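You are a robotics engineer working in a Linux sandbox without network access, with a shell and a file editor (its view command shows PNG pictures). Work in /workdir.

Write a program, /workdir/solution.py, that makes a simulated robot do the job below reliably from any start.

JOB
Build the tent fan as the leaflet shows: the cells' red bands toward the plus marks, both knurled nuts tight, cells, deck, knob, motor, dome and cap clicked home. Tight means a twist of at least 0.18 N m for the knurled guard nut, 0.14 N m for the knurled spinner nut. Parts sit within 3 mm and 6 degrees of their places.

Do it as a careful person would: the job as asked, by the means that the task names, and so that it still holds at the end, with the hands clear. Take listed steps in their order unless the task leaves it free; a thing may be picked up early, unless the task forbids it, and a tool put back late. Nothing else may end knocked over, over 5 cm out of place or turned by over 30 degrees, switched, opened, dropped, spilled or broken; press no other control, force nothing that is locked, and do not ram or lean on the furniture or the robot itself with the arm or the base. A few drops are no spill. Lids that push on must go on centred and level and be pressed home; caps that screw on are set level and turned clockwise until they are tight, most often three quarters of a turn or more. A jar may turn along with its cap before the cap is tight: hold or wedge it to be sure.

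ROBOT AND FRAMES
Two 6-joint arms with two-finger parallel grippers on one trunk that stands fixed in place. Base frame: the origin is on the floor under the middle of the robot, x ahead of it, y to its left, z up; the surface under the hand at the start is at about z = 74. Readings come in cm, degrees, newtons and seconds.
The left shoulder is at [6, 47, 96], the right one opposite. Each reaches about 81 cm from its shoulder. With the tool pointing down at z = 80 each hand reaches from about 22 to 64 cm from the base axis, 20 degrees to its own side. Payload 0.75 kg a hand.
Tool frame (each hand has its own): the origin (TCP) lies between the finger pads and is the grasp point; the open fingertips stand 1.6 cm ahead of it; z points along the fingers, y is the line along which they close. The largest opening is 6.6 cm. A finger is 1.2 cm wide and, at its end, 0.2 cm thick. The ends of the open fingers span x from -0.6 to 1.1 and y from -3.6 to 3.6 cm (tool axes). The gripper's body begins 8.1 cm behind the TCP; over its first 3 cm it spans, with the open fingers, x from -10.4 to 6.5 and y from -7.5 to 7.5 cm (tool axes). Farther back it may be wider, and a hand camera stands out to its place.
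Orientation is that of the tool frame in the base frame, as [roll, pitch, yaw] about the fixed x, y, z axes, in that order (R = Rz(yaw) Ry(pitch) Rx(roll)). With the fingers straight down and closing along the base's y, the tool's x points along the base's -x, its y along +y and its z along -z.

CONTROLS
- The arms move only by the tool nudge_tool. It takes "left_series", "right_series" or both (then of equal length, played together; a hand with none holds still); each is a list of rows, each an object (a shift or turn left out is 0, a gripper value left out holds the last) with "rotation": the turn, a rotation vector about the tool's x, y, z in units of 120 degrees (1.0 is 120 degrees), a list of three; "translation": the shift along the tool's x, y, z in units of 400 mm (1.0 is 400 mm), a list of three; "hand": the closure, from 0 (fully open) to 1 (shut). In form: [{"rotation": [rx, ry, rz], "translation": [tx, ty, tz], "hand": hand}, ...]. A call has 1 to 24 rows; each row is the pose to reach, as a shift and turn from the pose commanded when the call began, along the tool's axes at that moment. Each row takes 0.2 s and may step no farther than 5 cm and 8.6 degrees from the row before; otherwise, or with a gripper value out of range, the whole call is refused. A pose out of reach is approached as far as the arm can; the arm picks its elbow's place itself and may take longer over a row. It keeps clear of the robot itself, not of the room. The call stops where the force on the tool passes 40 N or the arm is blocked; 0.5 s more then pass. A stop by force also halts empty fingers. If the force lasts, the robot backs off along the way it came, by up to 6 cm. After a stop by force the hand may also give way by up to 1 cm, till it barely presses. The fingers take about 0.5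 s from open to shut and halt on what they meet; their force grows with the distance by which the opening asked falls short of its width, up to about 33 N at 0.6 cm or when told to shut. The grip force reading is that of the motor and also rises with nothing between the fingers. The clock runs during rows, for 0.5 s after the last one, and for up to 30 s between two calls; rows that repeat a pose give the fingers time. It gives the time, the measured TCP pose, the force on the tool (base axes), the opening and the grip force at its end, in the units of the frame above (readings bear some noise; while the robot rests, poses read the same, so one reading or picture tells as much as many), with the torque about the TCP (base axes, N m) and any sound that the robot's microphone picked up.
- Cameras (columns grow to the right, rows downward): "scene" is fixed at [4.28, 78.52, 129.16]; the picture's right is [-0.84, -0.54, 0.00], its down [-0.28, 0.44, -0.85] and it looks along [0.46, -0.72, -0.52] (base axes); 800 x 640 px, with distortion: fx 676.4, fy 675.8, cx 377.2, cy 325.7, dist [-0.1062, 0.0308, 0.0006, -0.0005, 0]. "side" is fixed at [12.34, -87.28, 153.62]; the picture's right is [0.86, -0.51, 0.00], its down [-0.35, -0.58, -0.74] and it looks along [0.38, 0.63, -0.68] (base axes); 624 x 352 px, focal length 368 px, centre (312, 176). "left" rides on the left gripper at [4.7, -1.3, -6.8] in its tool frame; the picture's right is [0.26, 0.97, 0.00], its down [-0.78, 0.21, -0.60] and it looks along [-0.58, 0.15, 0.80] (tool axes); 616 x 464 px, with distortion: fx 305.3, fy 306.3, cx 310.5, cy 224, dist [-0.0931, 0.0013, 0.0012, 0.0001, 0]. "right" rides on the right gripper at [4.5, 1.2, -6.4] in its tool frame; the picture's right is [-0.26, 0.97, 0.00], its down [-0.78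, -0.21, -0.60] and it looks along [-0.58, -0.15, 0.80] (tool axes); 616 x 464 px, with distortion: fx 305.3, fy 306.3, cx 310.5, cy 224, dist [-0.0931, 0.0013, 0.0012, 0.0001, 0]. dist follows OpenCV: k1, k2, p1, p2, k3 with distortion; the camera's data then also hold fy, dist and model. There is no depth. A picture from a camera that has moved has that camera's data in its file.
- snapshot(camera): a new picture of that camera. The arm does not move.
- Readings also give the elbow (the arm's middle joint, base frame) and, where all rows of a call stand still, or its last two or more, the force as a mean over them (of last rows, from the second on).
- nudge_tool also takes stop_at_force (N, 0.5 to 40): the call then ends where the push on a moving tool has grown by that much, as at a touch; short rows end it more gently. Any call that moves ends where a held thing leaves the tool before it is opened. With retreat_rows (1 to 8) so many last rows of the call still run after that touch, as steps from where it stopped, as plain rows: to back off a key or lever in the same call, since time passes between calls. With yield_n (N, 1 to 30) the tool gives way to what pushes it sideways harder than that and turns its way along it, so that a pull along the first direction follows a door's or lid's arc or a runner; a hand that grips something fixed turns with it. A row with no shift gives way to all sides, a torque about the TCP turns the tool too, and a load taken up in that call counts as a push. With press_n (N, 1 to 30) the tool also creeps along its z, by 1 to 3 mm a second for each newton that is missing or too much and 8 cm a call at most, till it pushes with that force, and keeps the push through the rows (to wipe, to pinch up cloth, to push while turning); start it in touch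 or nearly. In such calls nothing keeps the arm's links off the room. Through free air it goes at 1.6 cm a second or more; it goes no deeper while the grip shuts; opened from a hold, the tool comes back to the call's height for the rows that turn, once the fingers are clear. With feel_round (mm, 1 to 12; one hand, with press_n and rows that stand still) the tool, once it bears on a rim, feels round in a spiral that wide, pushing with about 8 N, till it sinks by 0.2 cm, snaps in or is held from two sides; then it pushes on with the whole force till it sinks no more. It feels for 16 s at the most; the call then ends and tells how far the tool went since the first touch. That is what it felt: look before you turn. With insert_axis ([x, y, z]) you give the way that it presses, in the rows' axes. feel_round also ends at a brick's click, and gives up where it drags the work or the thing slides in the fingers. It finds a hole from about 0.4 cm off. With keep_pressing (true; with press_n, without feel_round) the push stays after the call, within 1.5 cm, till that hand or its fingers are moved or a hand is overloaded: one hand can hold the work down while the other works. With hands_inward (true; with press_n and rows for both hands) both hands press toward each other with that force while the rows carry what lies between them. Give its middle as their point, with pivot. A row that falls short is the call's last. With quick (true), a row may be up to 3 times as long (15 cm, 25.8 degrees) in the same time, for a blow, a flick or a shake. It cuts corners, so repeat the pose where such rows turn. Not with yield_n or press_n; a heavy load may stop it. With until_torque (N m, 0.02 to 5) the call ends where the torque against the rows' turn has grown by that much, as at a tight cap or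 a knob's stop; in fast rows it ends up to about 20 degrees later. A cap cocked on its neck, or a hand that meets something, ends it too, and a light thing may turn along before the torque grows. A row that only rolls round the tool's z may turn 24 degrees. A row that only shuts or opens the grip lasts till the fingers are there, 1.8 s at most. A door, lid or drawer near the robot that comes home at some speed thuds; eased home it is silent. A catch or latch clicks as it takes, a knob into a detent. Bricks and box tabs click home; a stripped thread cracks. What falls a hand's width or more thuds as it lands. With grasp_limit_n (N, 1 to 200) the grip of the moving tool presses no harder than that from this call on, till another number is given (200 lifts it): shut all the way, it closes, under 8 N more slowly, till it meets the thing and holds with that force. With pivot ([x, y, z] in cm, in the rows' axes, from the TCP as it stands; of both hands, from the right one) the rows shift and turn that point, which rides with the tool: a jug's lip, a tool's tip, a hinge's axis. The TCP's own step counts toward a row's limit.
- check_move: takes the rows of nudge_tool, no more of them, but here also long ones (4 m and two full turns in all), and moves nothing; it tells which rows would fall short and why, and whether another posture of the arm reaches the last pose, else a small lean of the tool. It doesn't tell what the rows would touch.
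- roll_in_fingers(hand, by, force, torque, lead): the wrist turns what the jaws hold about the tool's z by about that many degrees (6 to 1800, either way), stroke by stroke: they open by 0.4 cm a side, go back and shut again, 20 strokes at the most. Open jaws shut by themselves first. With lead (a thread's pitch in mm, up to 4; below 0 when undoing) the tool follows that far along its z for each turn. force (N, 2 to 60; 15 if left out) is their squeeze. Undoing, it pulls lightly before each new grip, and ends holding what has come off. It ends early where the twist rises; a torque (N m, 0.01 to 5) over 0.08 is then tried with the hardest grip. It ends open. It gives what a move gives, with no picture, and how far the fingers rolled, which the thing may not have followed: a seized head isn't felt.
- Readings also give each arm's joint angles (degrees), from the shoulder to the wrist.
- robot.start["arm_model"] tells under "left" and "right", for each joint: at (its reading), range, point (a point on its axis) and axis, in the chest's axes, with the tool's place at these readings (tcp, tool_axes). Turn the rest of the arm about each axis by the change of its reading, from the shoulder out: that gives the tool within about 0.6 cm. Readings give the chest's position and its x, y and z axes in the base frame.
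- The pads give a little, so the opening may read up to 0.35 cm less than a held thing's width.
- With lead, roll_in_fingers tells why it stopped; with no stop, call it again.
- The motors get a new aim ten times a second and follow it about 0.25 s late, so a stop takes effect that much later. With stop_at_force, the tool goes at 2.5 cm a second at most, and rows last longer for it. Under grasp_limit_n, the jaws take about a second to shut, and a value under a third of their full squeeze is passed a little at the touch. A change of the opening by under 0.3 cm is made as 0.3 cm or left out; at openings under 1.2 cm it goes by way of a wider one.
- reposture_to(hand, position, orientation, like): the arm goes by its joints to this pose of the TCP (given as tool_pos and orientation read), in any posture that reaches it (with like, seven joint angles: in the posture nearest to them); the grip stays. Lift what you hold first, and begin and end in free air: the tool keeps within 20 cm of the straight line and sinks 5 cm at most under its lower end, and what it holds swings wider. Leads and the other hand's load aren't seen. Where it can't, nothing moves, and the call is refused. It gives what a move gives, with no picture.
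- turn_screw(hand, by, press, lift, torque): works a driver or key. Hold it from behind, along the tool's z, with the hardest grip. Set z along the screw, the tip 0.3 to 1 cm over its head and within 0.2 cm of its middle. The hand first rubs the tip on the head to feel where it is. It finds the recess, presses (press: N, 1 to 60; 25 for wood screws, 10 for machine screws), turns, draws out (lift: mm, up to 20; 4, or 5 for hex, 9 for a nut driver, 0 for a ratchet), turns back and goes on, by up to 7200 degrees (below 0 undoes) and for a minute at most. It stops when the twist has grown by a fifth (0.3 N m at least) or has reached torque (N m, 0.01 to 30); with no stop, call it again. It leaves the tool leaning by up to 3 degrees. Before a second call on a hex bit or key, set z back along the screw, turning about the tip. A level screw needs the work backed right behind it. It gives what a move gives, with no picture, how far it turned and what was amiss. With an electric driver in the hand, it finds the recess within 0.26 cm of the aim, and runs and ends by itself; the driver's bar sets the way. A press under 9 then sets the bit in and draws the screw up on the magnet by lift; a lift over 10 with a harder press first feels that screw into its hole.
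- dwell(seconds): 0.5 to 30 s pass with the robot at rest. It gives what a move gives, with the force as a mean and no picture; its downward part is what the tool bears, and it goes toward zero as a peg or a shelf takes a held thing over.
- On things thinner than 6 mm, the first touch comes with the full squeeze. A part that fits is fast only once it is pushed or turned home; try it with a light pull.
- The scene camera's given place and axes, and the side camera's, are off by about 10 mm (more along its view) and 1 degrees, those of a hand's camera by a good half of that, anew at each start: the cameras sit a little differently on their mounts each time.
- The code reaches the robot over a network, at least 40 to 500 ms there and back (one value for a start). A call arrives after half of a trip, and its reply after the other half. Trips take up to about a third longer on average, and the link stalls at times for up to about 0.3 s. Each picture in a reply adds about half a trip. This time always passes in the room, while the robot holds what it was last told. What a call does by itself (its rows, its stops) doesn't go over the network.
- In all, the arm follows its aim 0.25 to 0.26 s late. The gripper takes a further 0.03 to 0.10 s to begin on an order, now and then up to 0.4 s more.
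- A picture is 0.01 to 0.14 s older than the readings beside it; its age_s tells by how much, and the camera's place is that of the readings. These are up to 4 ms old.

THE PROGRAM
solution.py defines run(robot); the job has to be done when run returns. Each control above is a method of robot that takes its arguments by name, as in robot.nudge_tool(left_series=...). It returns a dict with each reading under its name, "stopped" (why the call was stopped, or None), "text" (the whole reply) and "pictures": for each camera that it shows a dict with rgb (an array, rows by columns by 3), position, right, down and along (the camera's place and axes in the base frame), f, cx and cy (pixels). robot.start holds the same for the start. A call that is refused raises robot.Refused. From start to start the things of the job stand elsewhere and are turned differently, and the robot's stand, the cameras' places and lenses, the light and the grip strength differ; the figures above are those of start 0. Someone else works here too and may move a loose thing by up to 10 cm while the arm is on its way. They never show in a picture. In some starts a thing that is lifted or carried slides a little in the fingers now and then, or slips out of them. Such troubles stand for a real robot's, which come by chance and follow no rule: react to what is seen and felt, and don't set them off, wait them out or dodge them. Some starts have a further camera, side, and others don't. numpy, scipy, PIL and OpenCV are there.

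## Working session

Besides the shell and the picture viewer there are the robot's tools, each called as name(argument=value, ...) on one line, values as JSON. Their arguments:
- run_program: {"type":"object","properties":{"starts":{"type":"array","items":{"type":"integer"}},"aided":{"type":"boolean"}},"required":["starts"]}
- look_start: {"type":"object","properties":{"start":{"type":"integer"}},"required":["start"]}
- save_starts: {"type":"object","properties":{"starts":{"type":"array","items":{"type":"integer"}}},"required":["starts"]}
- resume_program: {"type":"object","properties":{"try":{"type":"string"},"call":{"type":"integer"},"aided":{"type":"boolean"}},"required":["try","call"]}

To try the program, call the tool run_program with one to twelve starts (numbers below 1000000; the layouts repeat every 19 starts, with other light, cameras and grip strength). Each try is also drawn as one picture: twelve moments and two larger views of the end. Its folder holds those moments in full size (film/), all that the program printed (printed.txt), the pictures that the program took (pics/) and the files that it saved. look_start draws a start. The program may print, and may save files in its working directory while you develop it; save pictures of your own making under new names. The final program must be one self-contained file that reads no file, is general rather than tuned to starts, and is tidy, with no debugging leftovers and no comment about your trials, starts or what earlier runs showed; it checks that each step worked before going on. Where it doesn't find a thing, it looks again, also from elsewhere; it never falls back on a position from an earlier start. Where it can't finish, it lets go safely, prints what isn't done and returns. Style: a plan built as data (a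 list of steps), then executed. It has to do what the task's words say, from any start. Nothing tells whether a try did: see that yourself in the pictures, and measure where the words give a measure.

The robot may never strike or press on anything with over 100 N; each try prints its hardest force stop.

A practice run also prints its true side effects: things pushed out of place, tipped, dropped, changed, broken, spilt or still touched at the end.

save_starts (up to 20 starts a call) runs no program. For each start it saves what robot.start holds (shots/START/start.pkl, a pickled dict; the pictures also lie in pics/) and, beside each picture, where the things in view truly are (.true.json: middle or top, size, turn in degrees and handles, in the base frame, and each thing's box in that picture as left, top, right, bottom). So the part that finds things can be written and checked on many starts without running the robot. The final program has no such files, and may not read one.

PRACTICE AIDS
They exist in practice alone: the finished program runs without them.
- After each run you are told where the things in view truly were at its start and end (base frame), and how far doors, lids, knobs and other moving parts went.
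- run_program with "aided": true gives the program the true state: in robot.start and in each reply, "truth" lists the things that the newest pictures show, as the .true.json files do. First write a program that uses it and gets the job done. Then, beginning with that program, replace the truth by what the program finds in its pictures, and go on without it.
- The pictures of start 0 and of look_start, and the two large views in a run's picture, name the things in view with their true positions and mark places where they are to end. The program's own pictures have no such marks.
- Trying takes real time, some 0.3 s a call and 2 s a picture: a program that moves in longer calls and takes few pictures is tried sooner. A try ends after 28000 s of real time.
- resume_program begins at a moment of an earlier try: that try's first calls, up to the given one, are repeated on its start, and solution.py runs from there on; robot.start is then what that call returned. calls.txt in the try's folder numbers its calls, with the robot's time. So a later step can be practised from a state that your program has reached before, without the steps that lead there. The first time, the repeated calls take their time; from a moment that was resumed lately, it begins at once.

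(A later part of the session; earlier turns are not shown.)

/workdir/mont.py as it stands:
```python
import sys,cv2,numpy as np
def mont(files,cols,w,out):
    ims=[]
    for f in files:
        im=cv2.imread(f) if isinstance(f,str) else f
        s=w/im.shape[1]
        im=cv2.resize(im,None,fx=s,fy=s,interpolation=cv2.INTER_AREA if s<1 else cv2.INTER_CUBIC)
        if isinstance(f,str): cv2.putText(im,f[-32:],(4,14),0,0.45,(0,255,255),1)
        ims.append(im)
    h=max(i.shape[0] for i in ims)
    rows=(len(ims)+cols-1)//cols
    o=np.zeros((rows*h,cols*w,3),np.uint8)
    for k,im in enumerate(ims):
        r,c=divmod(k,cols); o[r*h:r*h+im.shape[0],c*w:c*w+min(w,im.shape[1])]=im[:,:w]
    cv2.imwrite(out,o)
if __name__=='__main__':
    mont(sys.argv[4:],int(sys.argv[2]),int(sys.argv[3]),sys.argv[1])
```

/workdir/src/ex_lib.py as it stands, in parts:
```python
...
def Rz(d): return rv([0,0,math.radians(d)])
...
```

View /workdir/tmp/m.png

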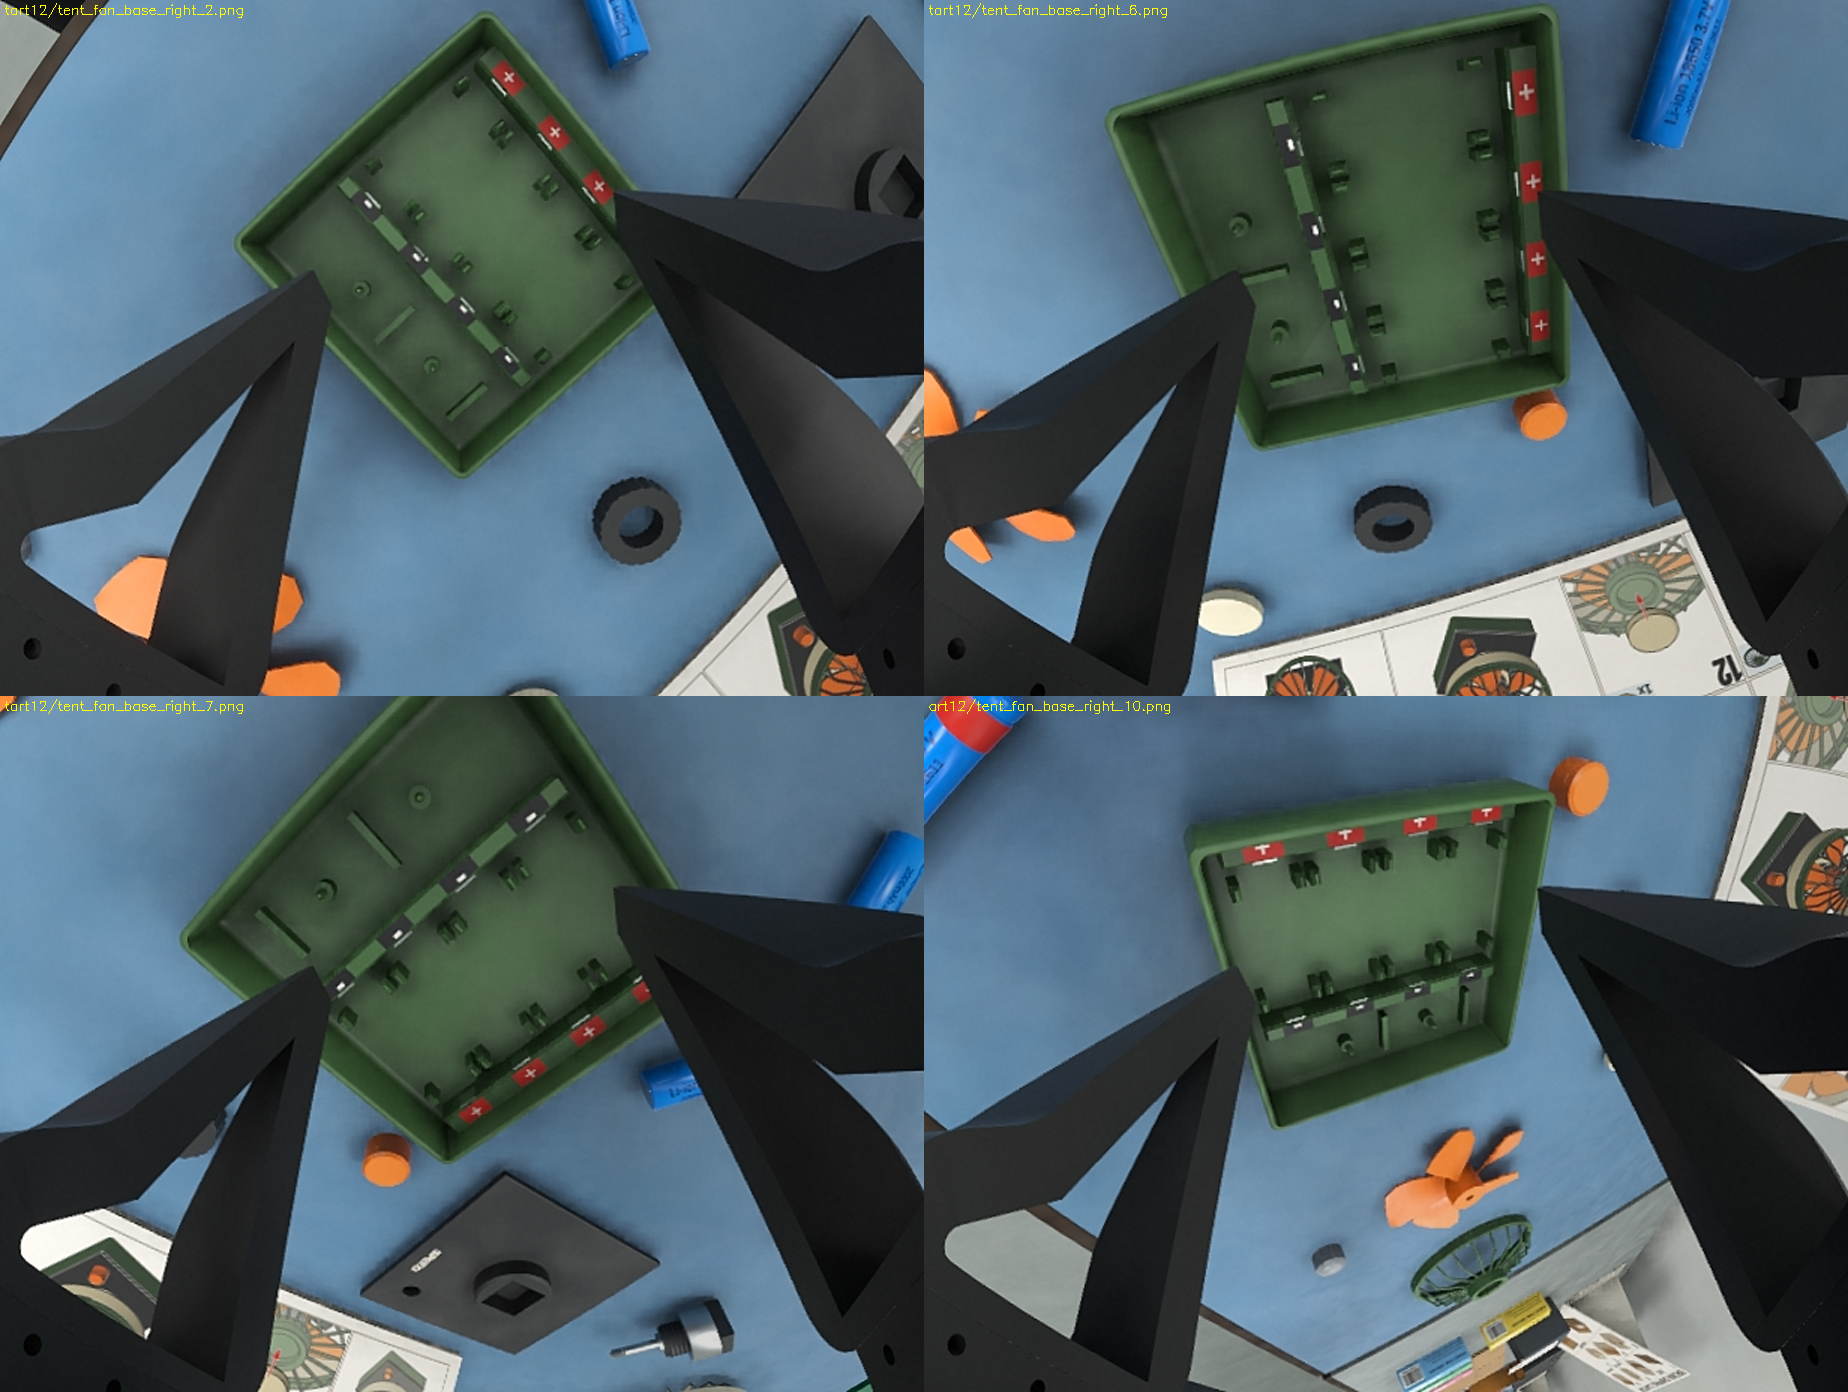

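```bash
cd /workdir; cat > crop.py <<'E'
import cv2
def crop(f,x,y,w,h=None):
    im=cv2.imread(f); h=h or w
    im=cv2.copyMakeBorder(im,300,300,300,300,cv2.BORDER_CONSTANT)
    return im[300+y-h//2:300+y+h//2,300+x-w//2:300+x+w//2].copy()
E
python3 -c "
from mont import mont
from crop import crop
D='runs/005_start12/'
I=[crop(D+'speed_board_left_%d.png'%k,310,175,240) for k in (0,1,2,3,4,5)]+[crop(D+'fan_motor_left_%d.png'%k,310,175,240) for k in (0,1,2,3,4,5)]
mont(I,4,480,'tmp/m.png')
I=[crop(D+'motor_deck_left_%d.png'%k,310,175,320) for k in (0,2,4)]+[crop(D+'rear_guard_bowl_left_%d.png'%k,310,175,340) for k in (0,2,4)]+[crop(D+'domed_guard_right_%d.png'%k,310,175,340) for k in (0,2)]+[crop(D+'propeller_right_%d.png'%k,310,175,280) for k in (0,2)]+[crop(D+'lamp_sleeve_left_%d.png'%k,310,175,200) for k in (0,2)]
mont(I,4,480,'tmp/m2.png')"
```

```text
(no output)
```

View /workdir/tmp/m.png

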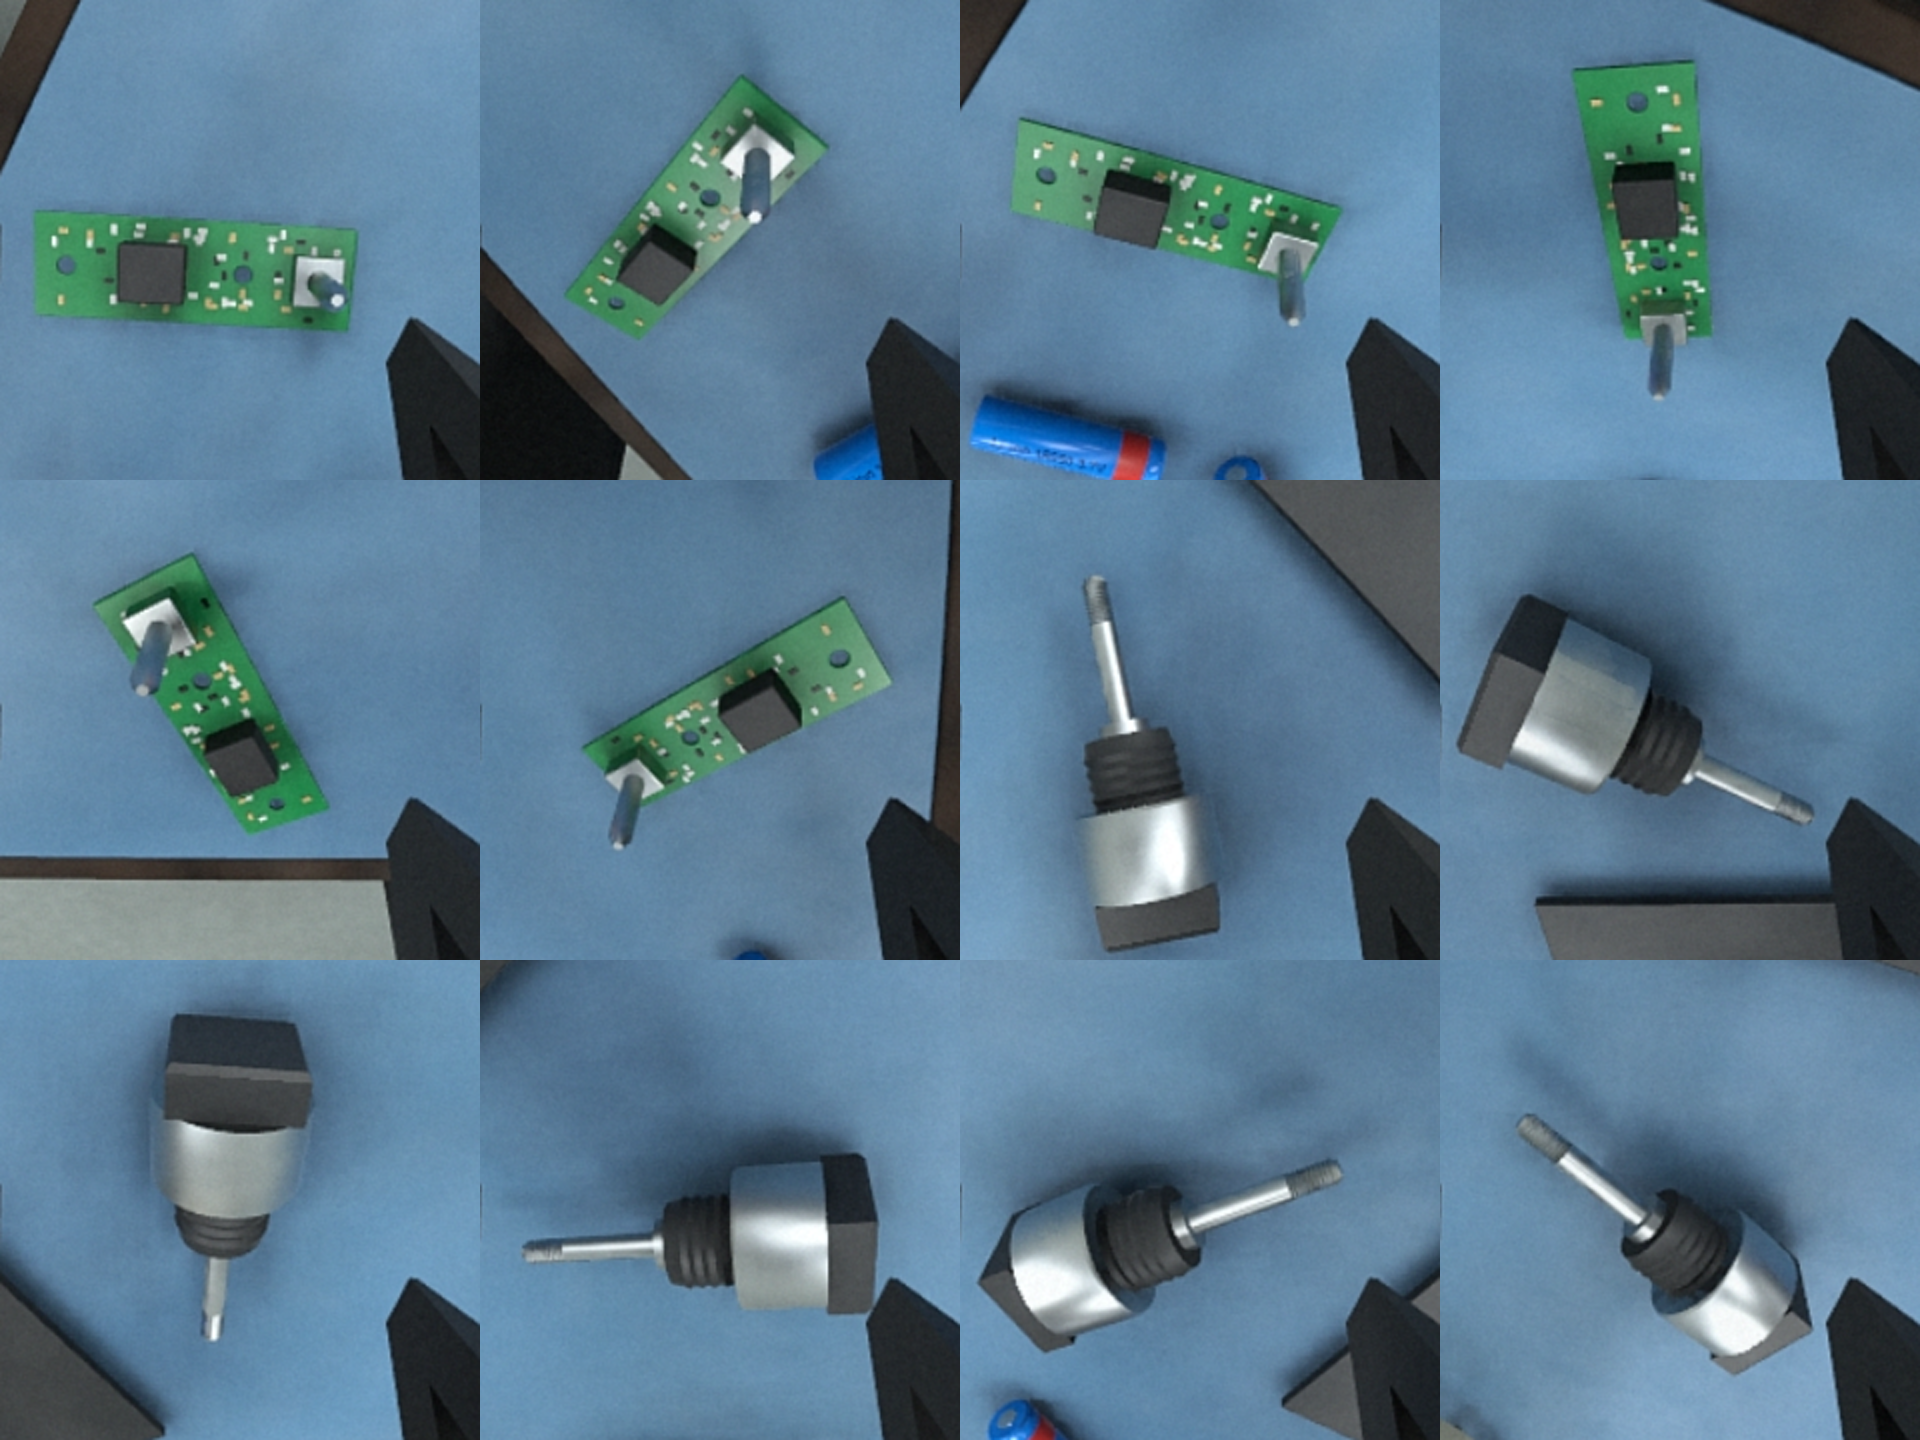

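View /workdir/tmp/m2.png

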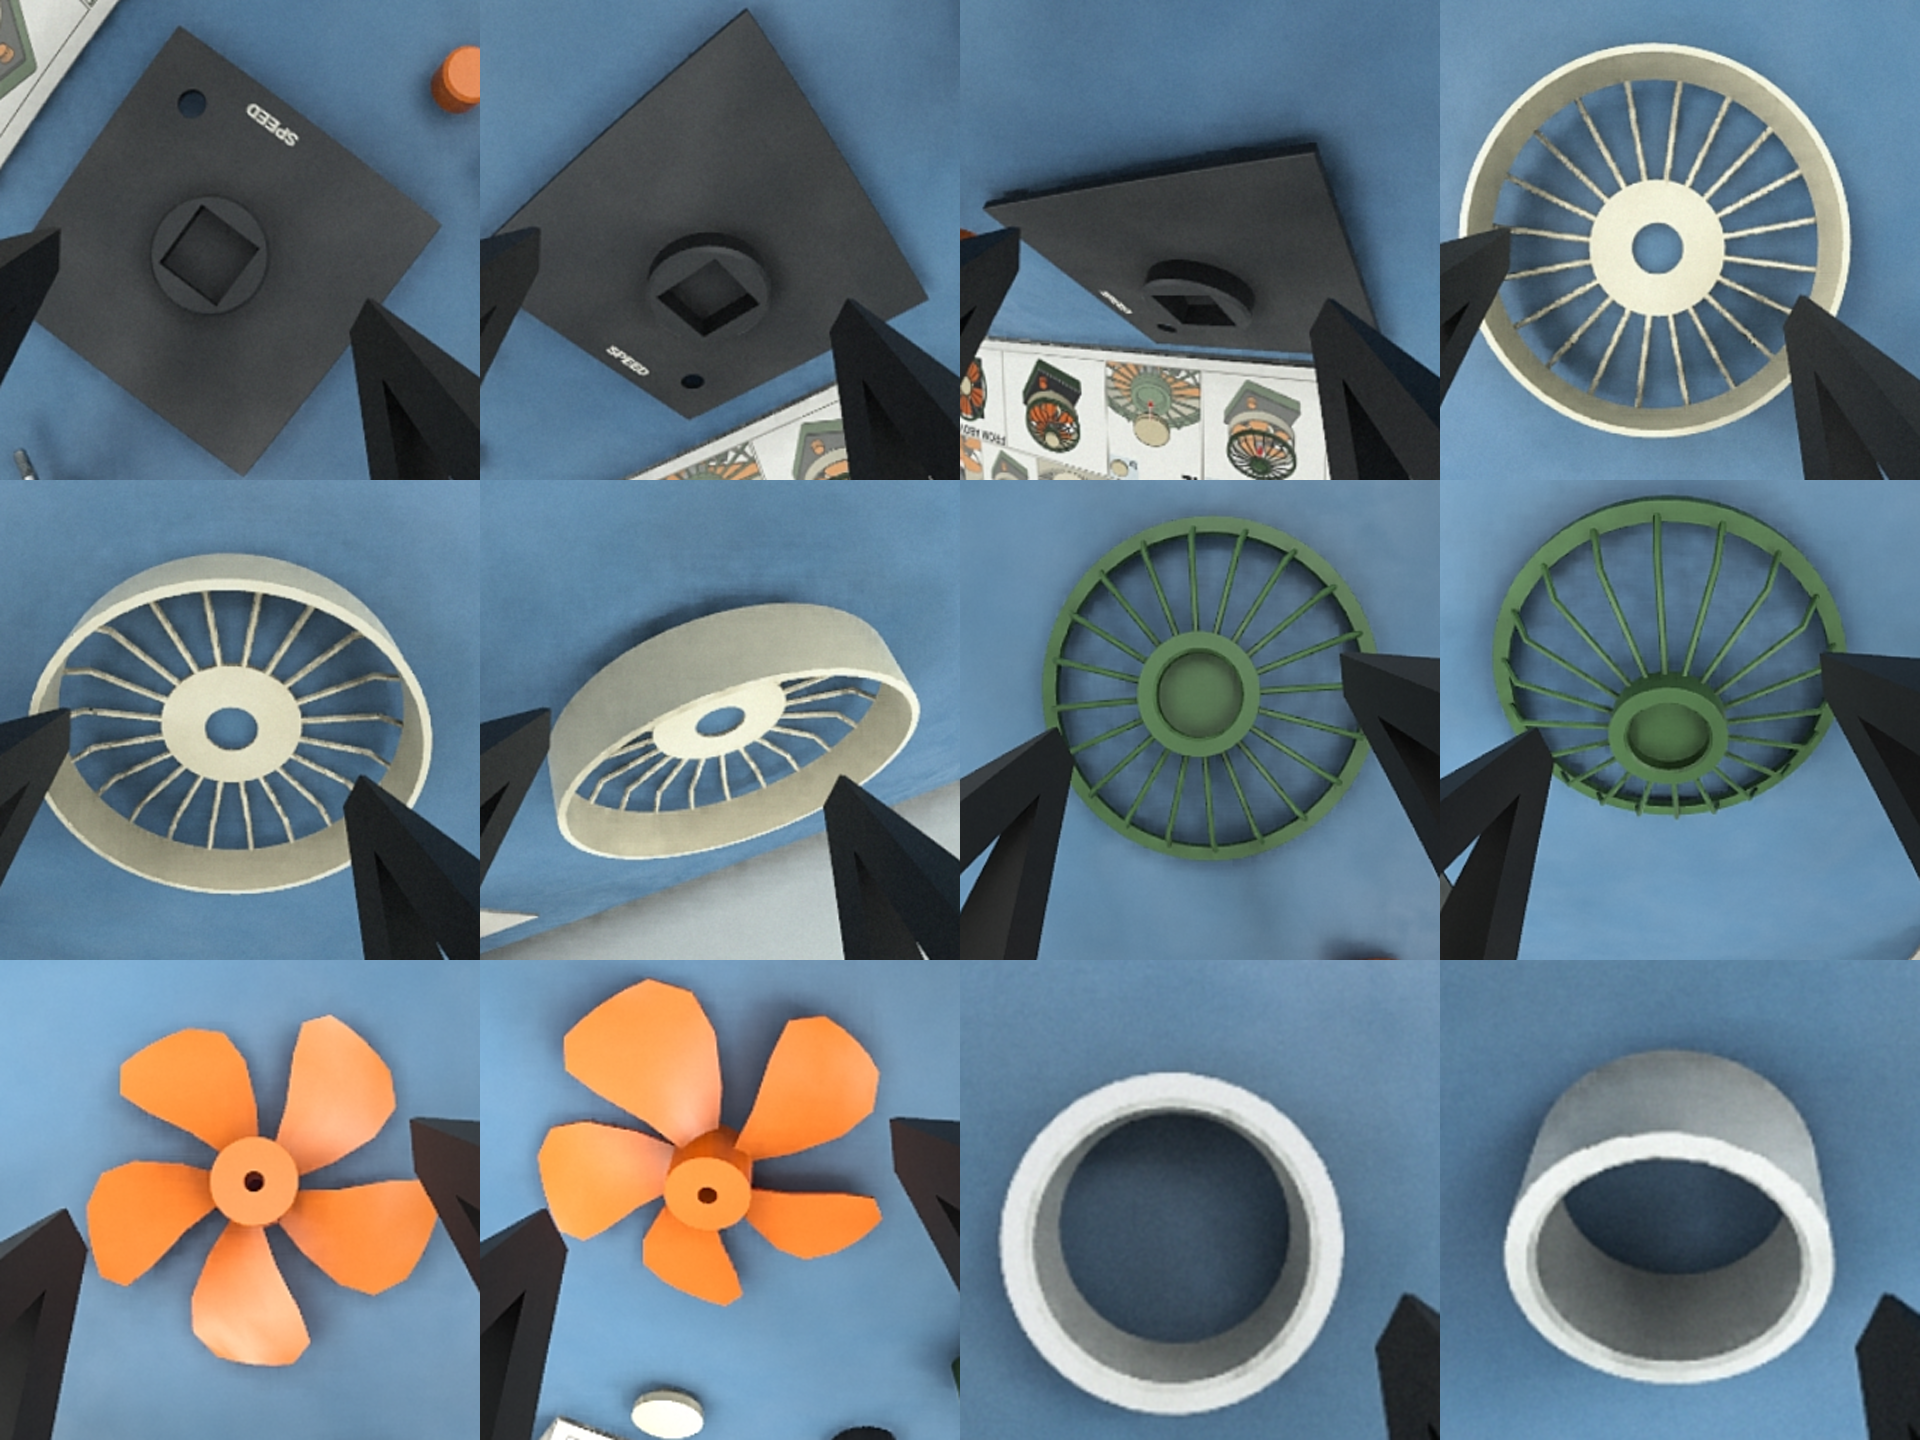

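```bash
cd /workdir; python3 -c "
from mont import mont
from crop import crop
D='runs/005_start12/'
I=[crop(D+n+'_right_%d.png'%k,310,178,140) for n in ('knurled_guard_nut','knurled_spinner_nut','hub_cap','speed_knob') for k in (0,2)]+[crop(D+'red-banded_cell_left_%d.png'%k,310,178,200) for k in (0,1,2,4)]
mont(I,4,400,'tmp/m.png')"
```

```text
(no output)
```

View /workdir/tmp/m.png

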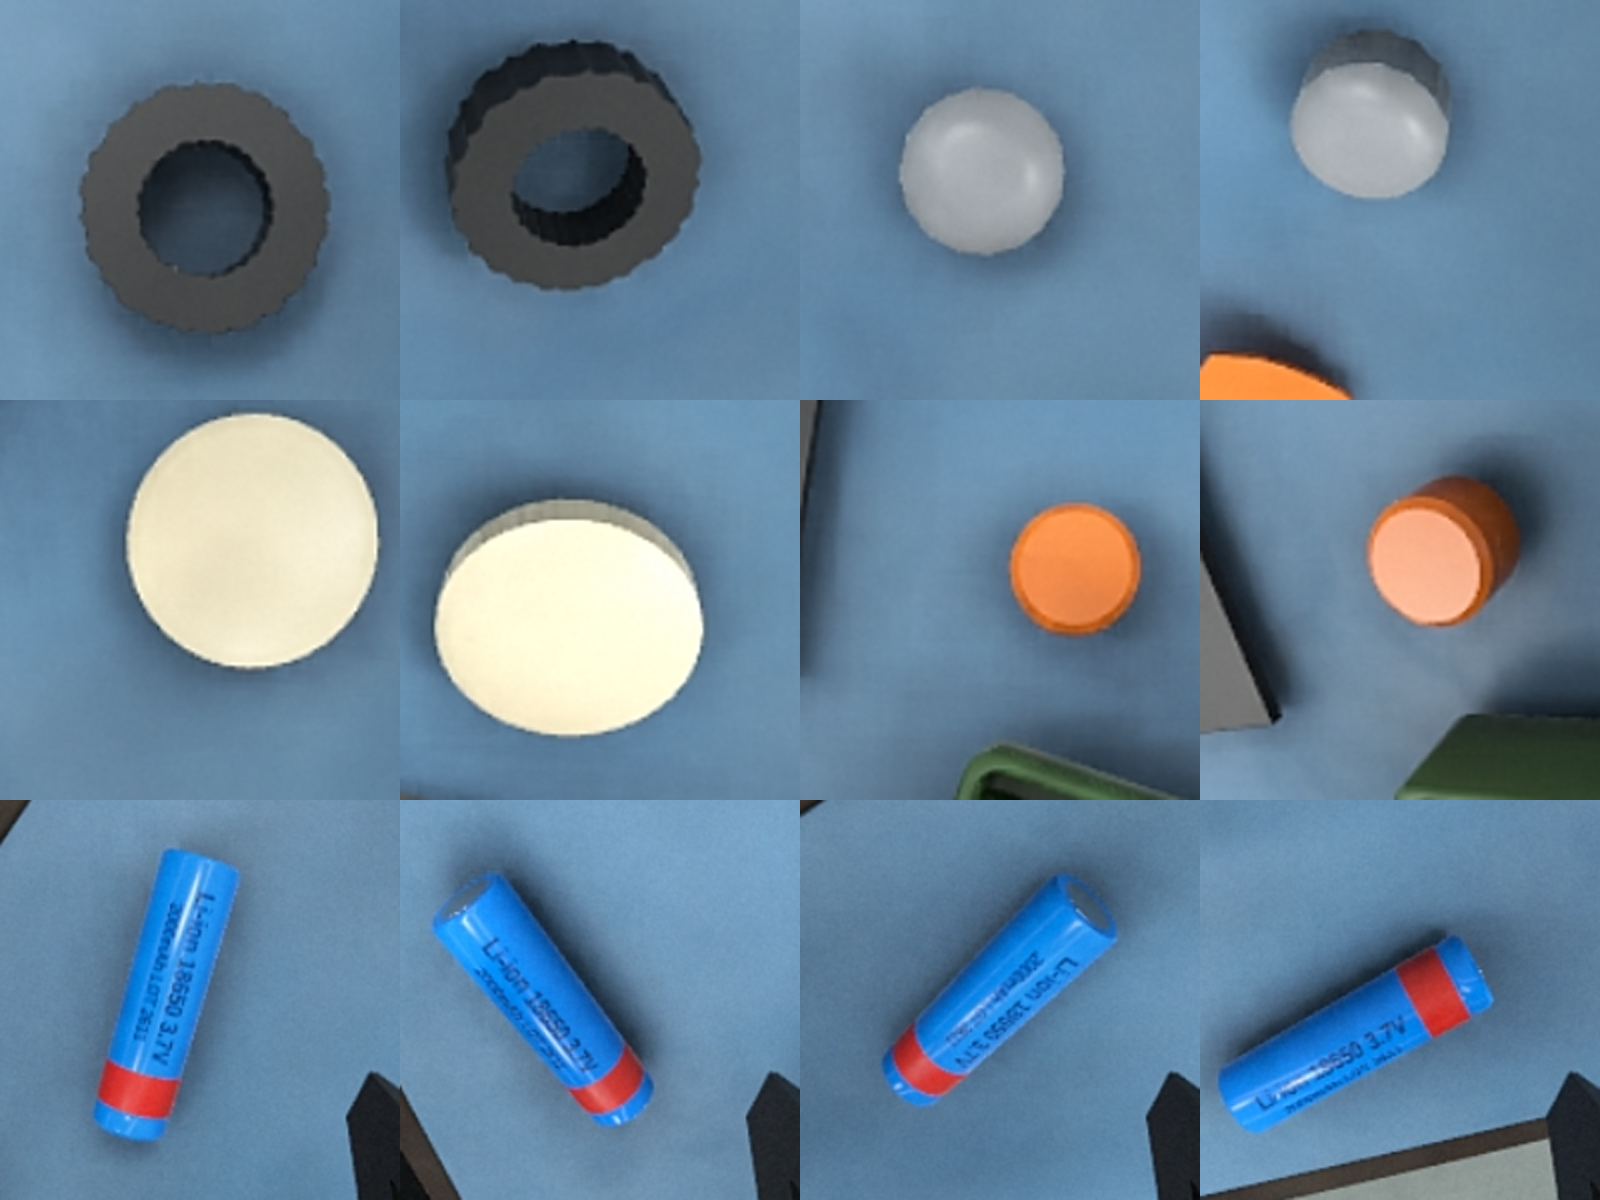

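```bash
cd /workdir; cat > tmp/g.py <<'E'
import sys; sys.path.insert(0,'/workdir/src'); sys.path.insert(0,'/workdir')
from ex_lib import *
from mont import mont
def load(f):
    r=pickle.load(open(f,'rb')); h=list(r['pictures'])[0]; return r['pictures'][h]
def Kd(p): return np.array([[p['f'],0,p['cx']],[0,p['fy'],p['cy']],[0,0,1]]),np.array(p['dist'],float)
D='/workdir/runs/005_start12/'
I=[]
for k in (0,2,4):
    p=load(D+f'tent_fan_base_right_{k}.pkl'); K,d=Kd(p)
    R=np.array([p['right'],p['down'],p['along']]).T
    g=np.mgrid[-9:9:0.03,-9:9:0.03]; X=np.stack([g[1],-g[0],np.full_like(g[0],1.5)],-1).reshape(-1,3)@Rz(-8).T+[41.9,-2.1,74]
    uv=cv2.projectPoints((X-p['position'])@R,np.zeros(3),np.zeros(3),K,d)[0].reshape(600,600,2).astype(np.float32)
    im=cv2.remap(p['rgb'][:,:,::-1],uv,None,cv2.INTER_CUBIC)
    im=(255*(im/255)**0.7).astype(np.uint8)
    for i in range(-9,10):
        c=int(300+i/0.03); cv2.line(im,(c,0),(c,8),(0,255,255)); cv2.line(im,(0,c),(8,c),(0,255,255))
    I.append(im)
mont(I,3,600,'/workdir/tmp/m.png')
E
python3 tmp/g.py
```

```text
(no output)
```

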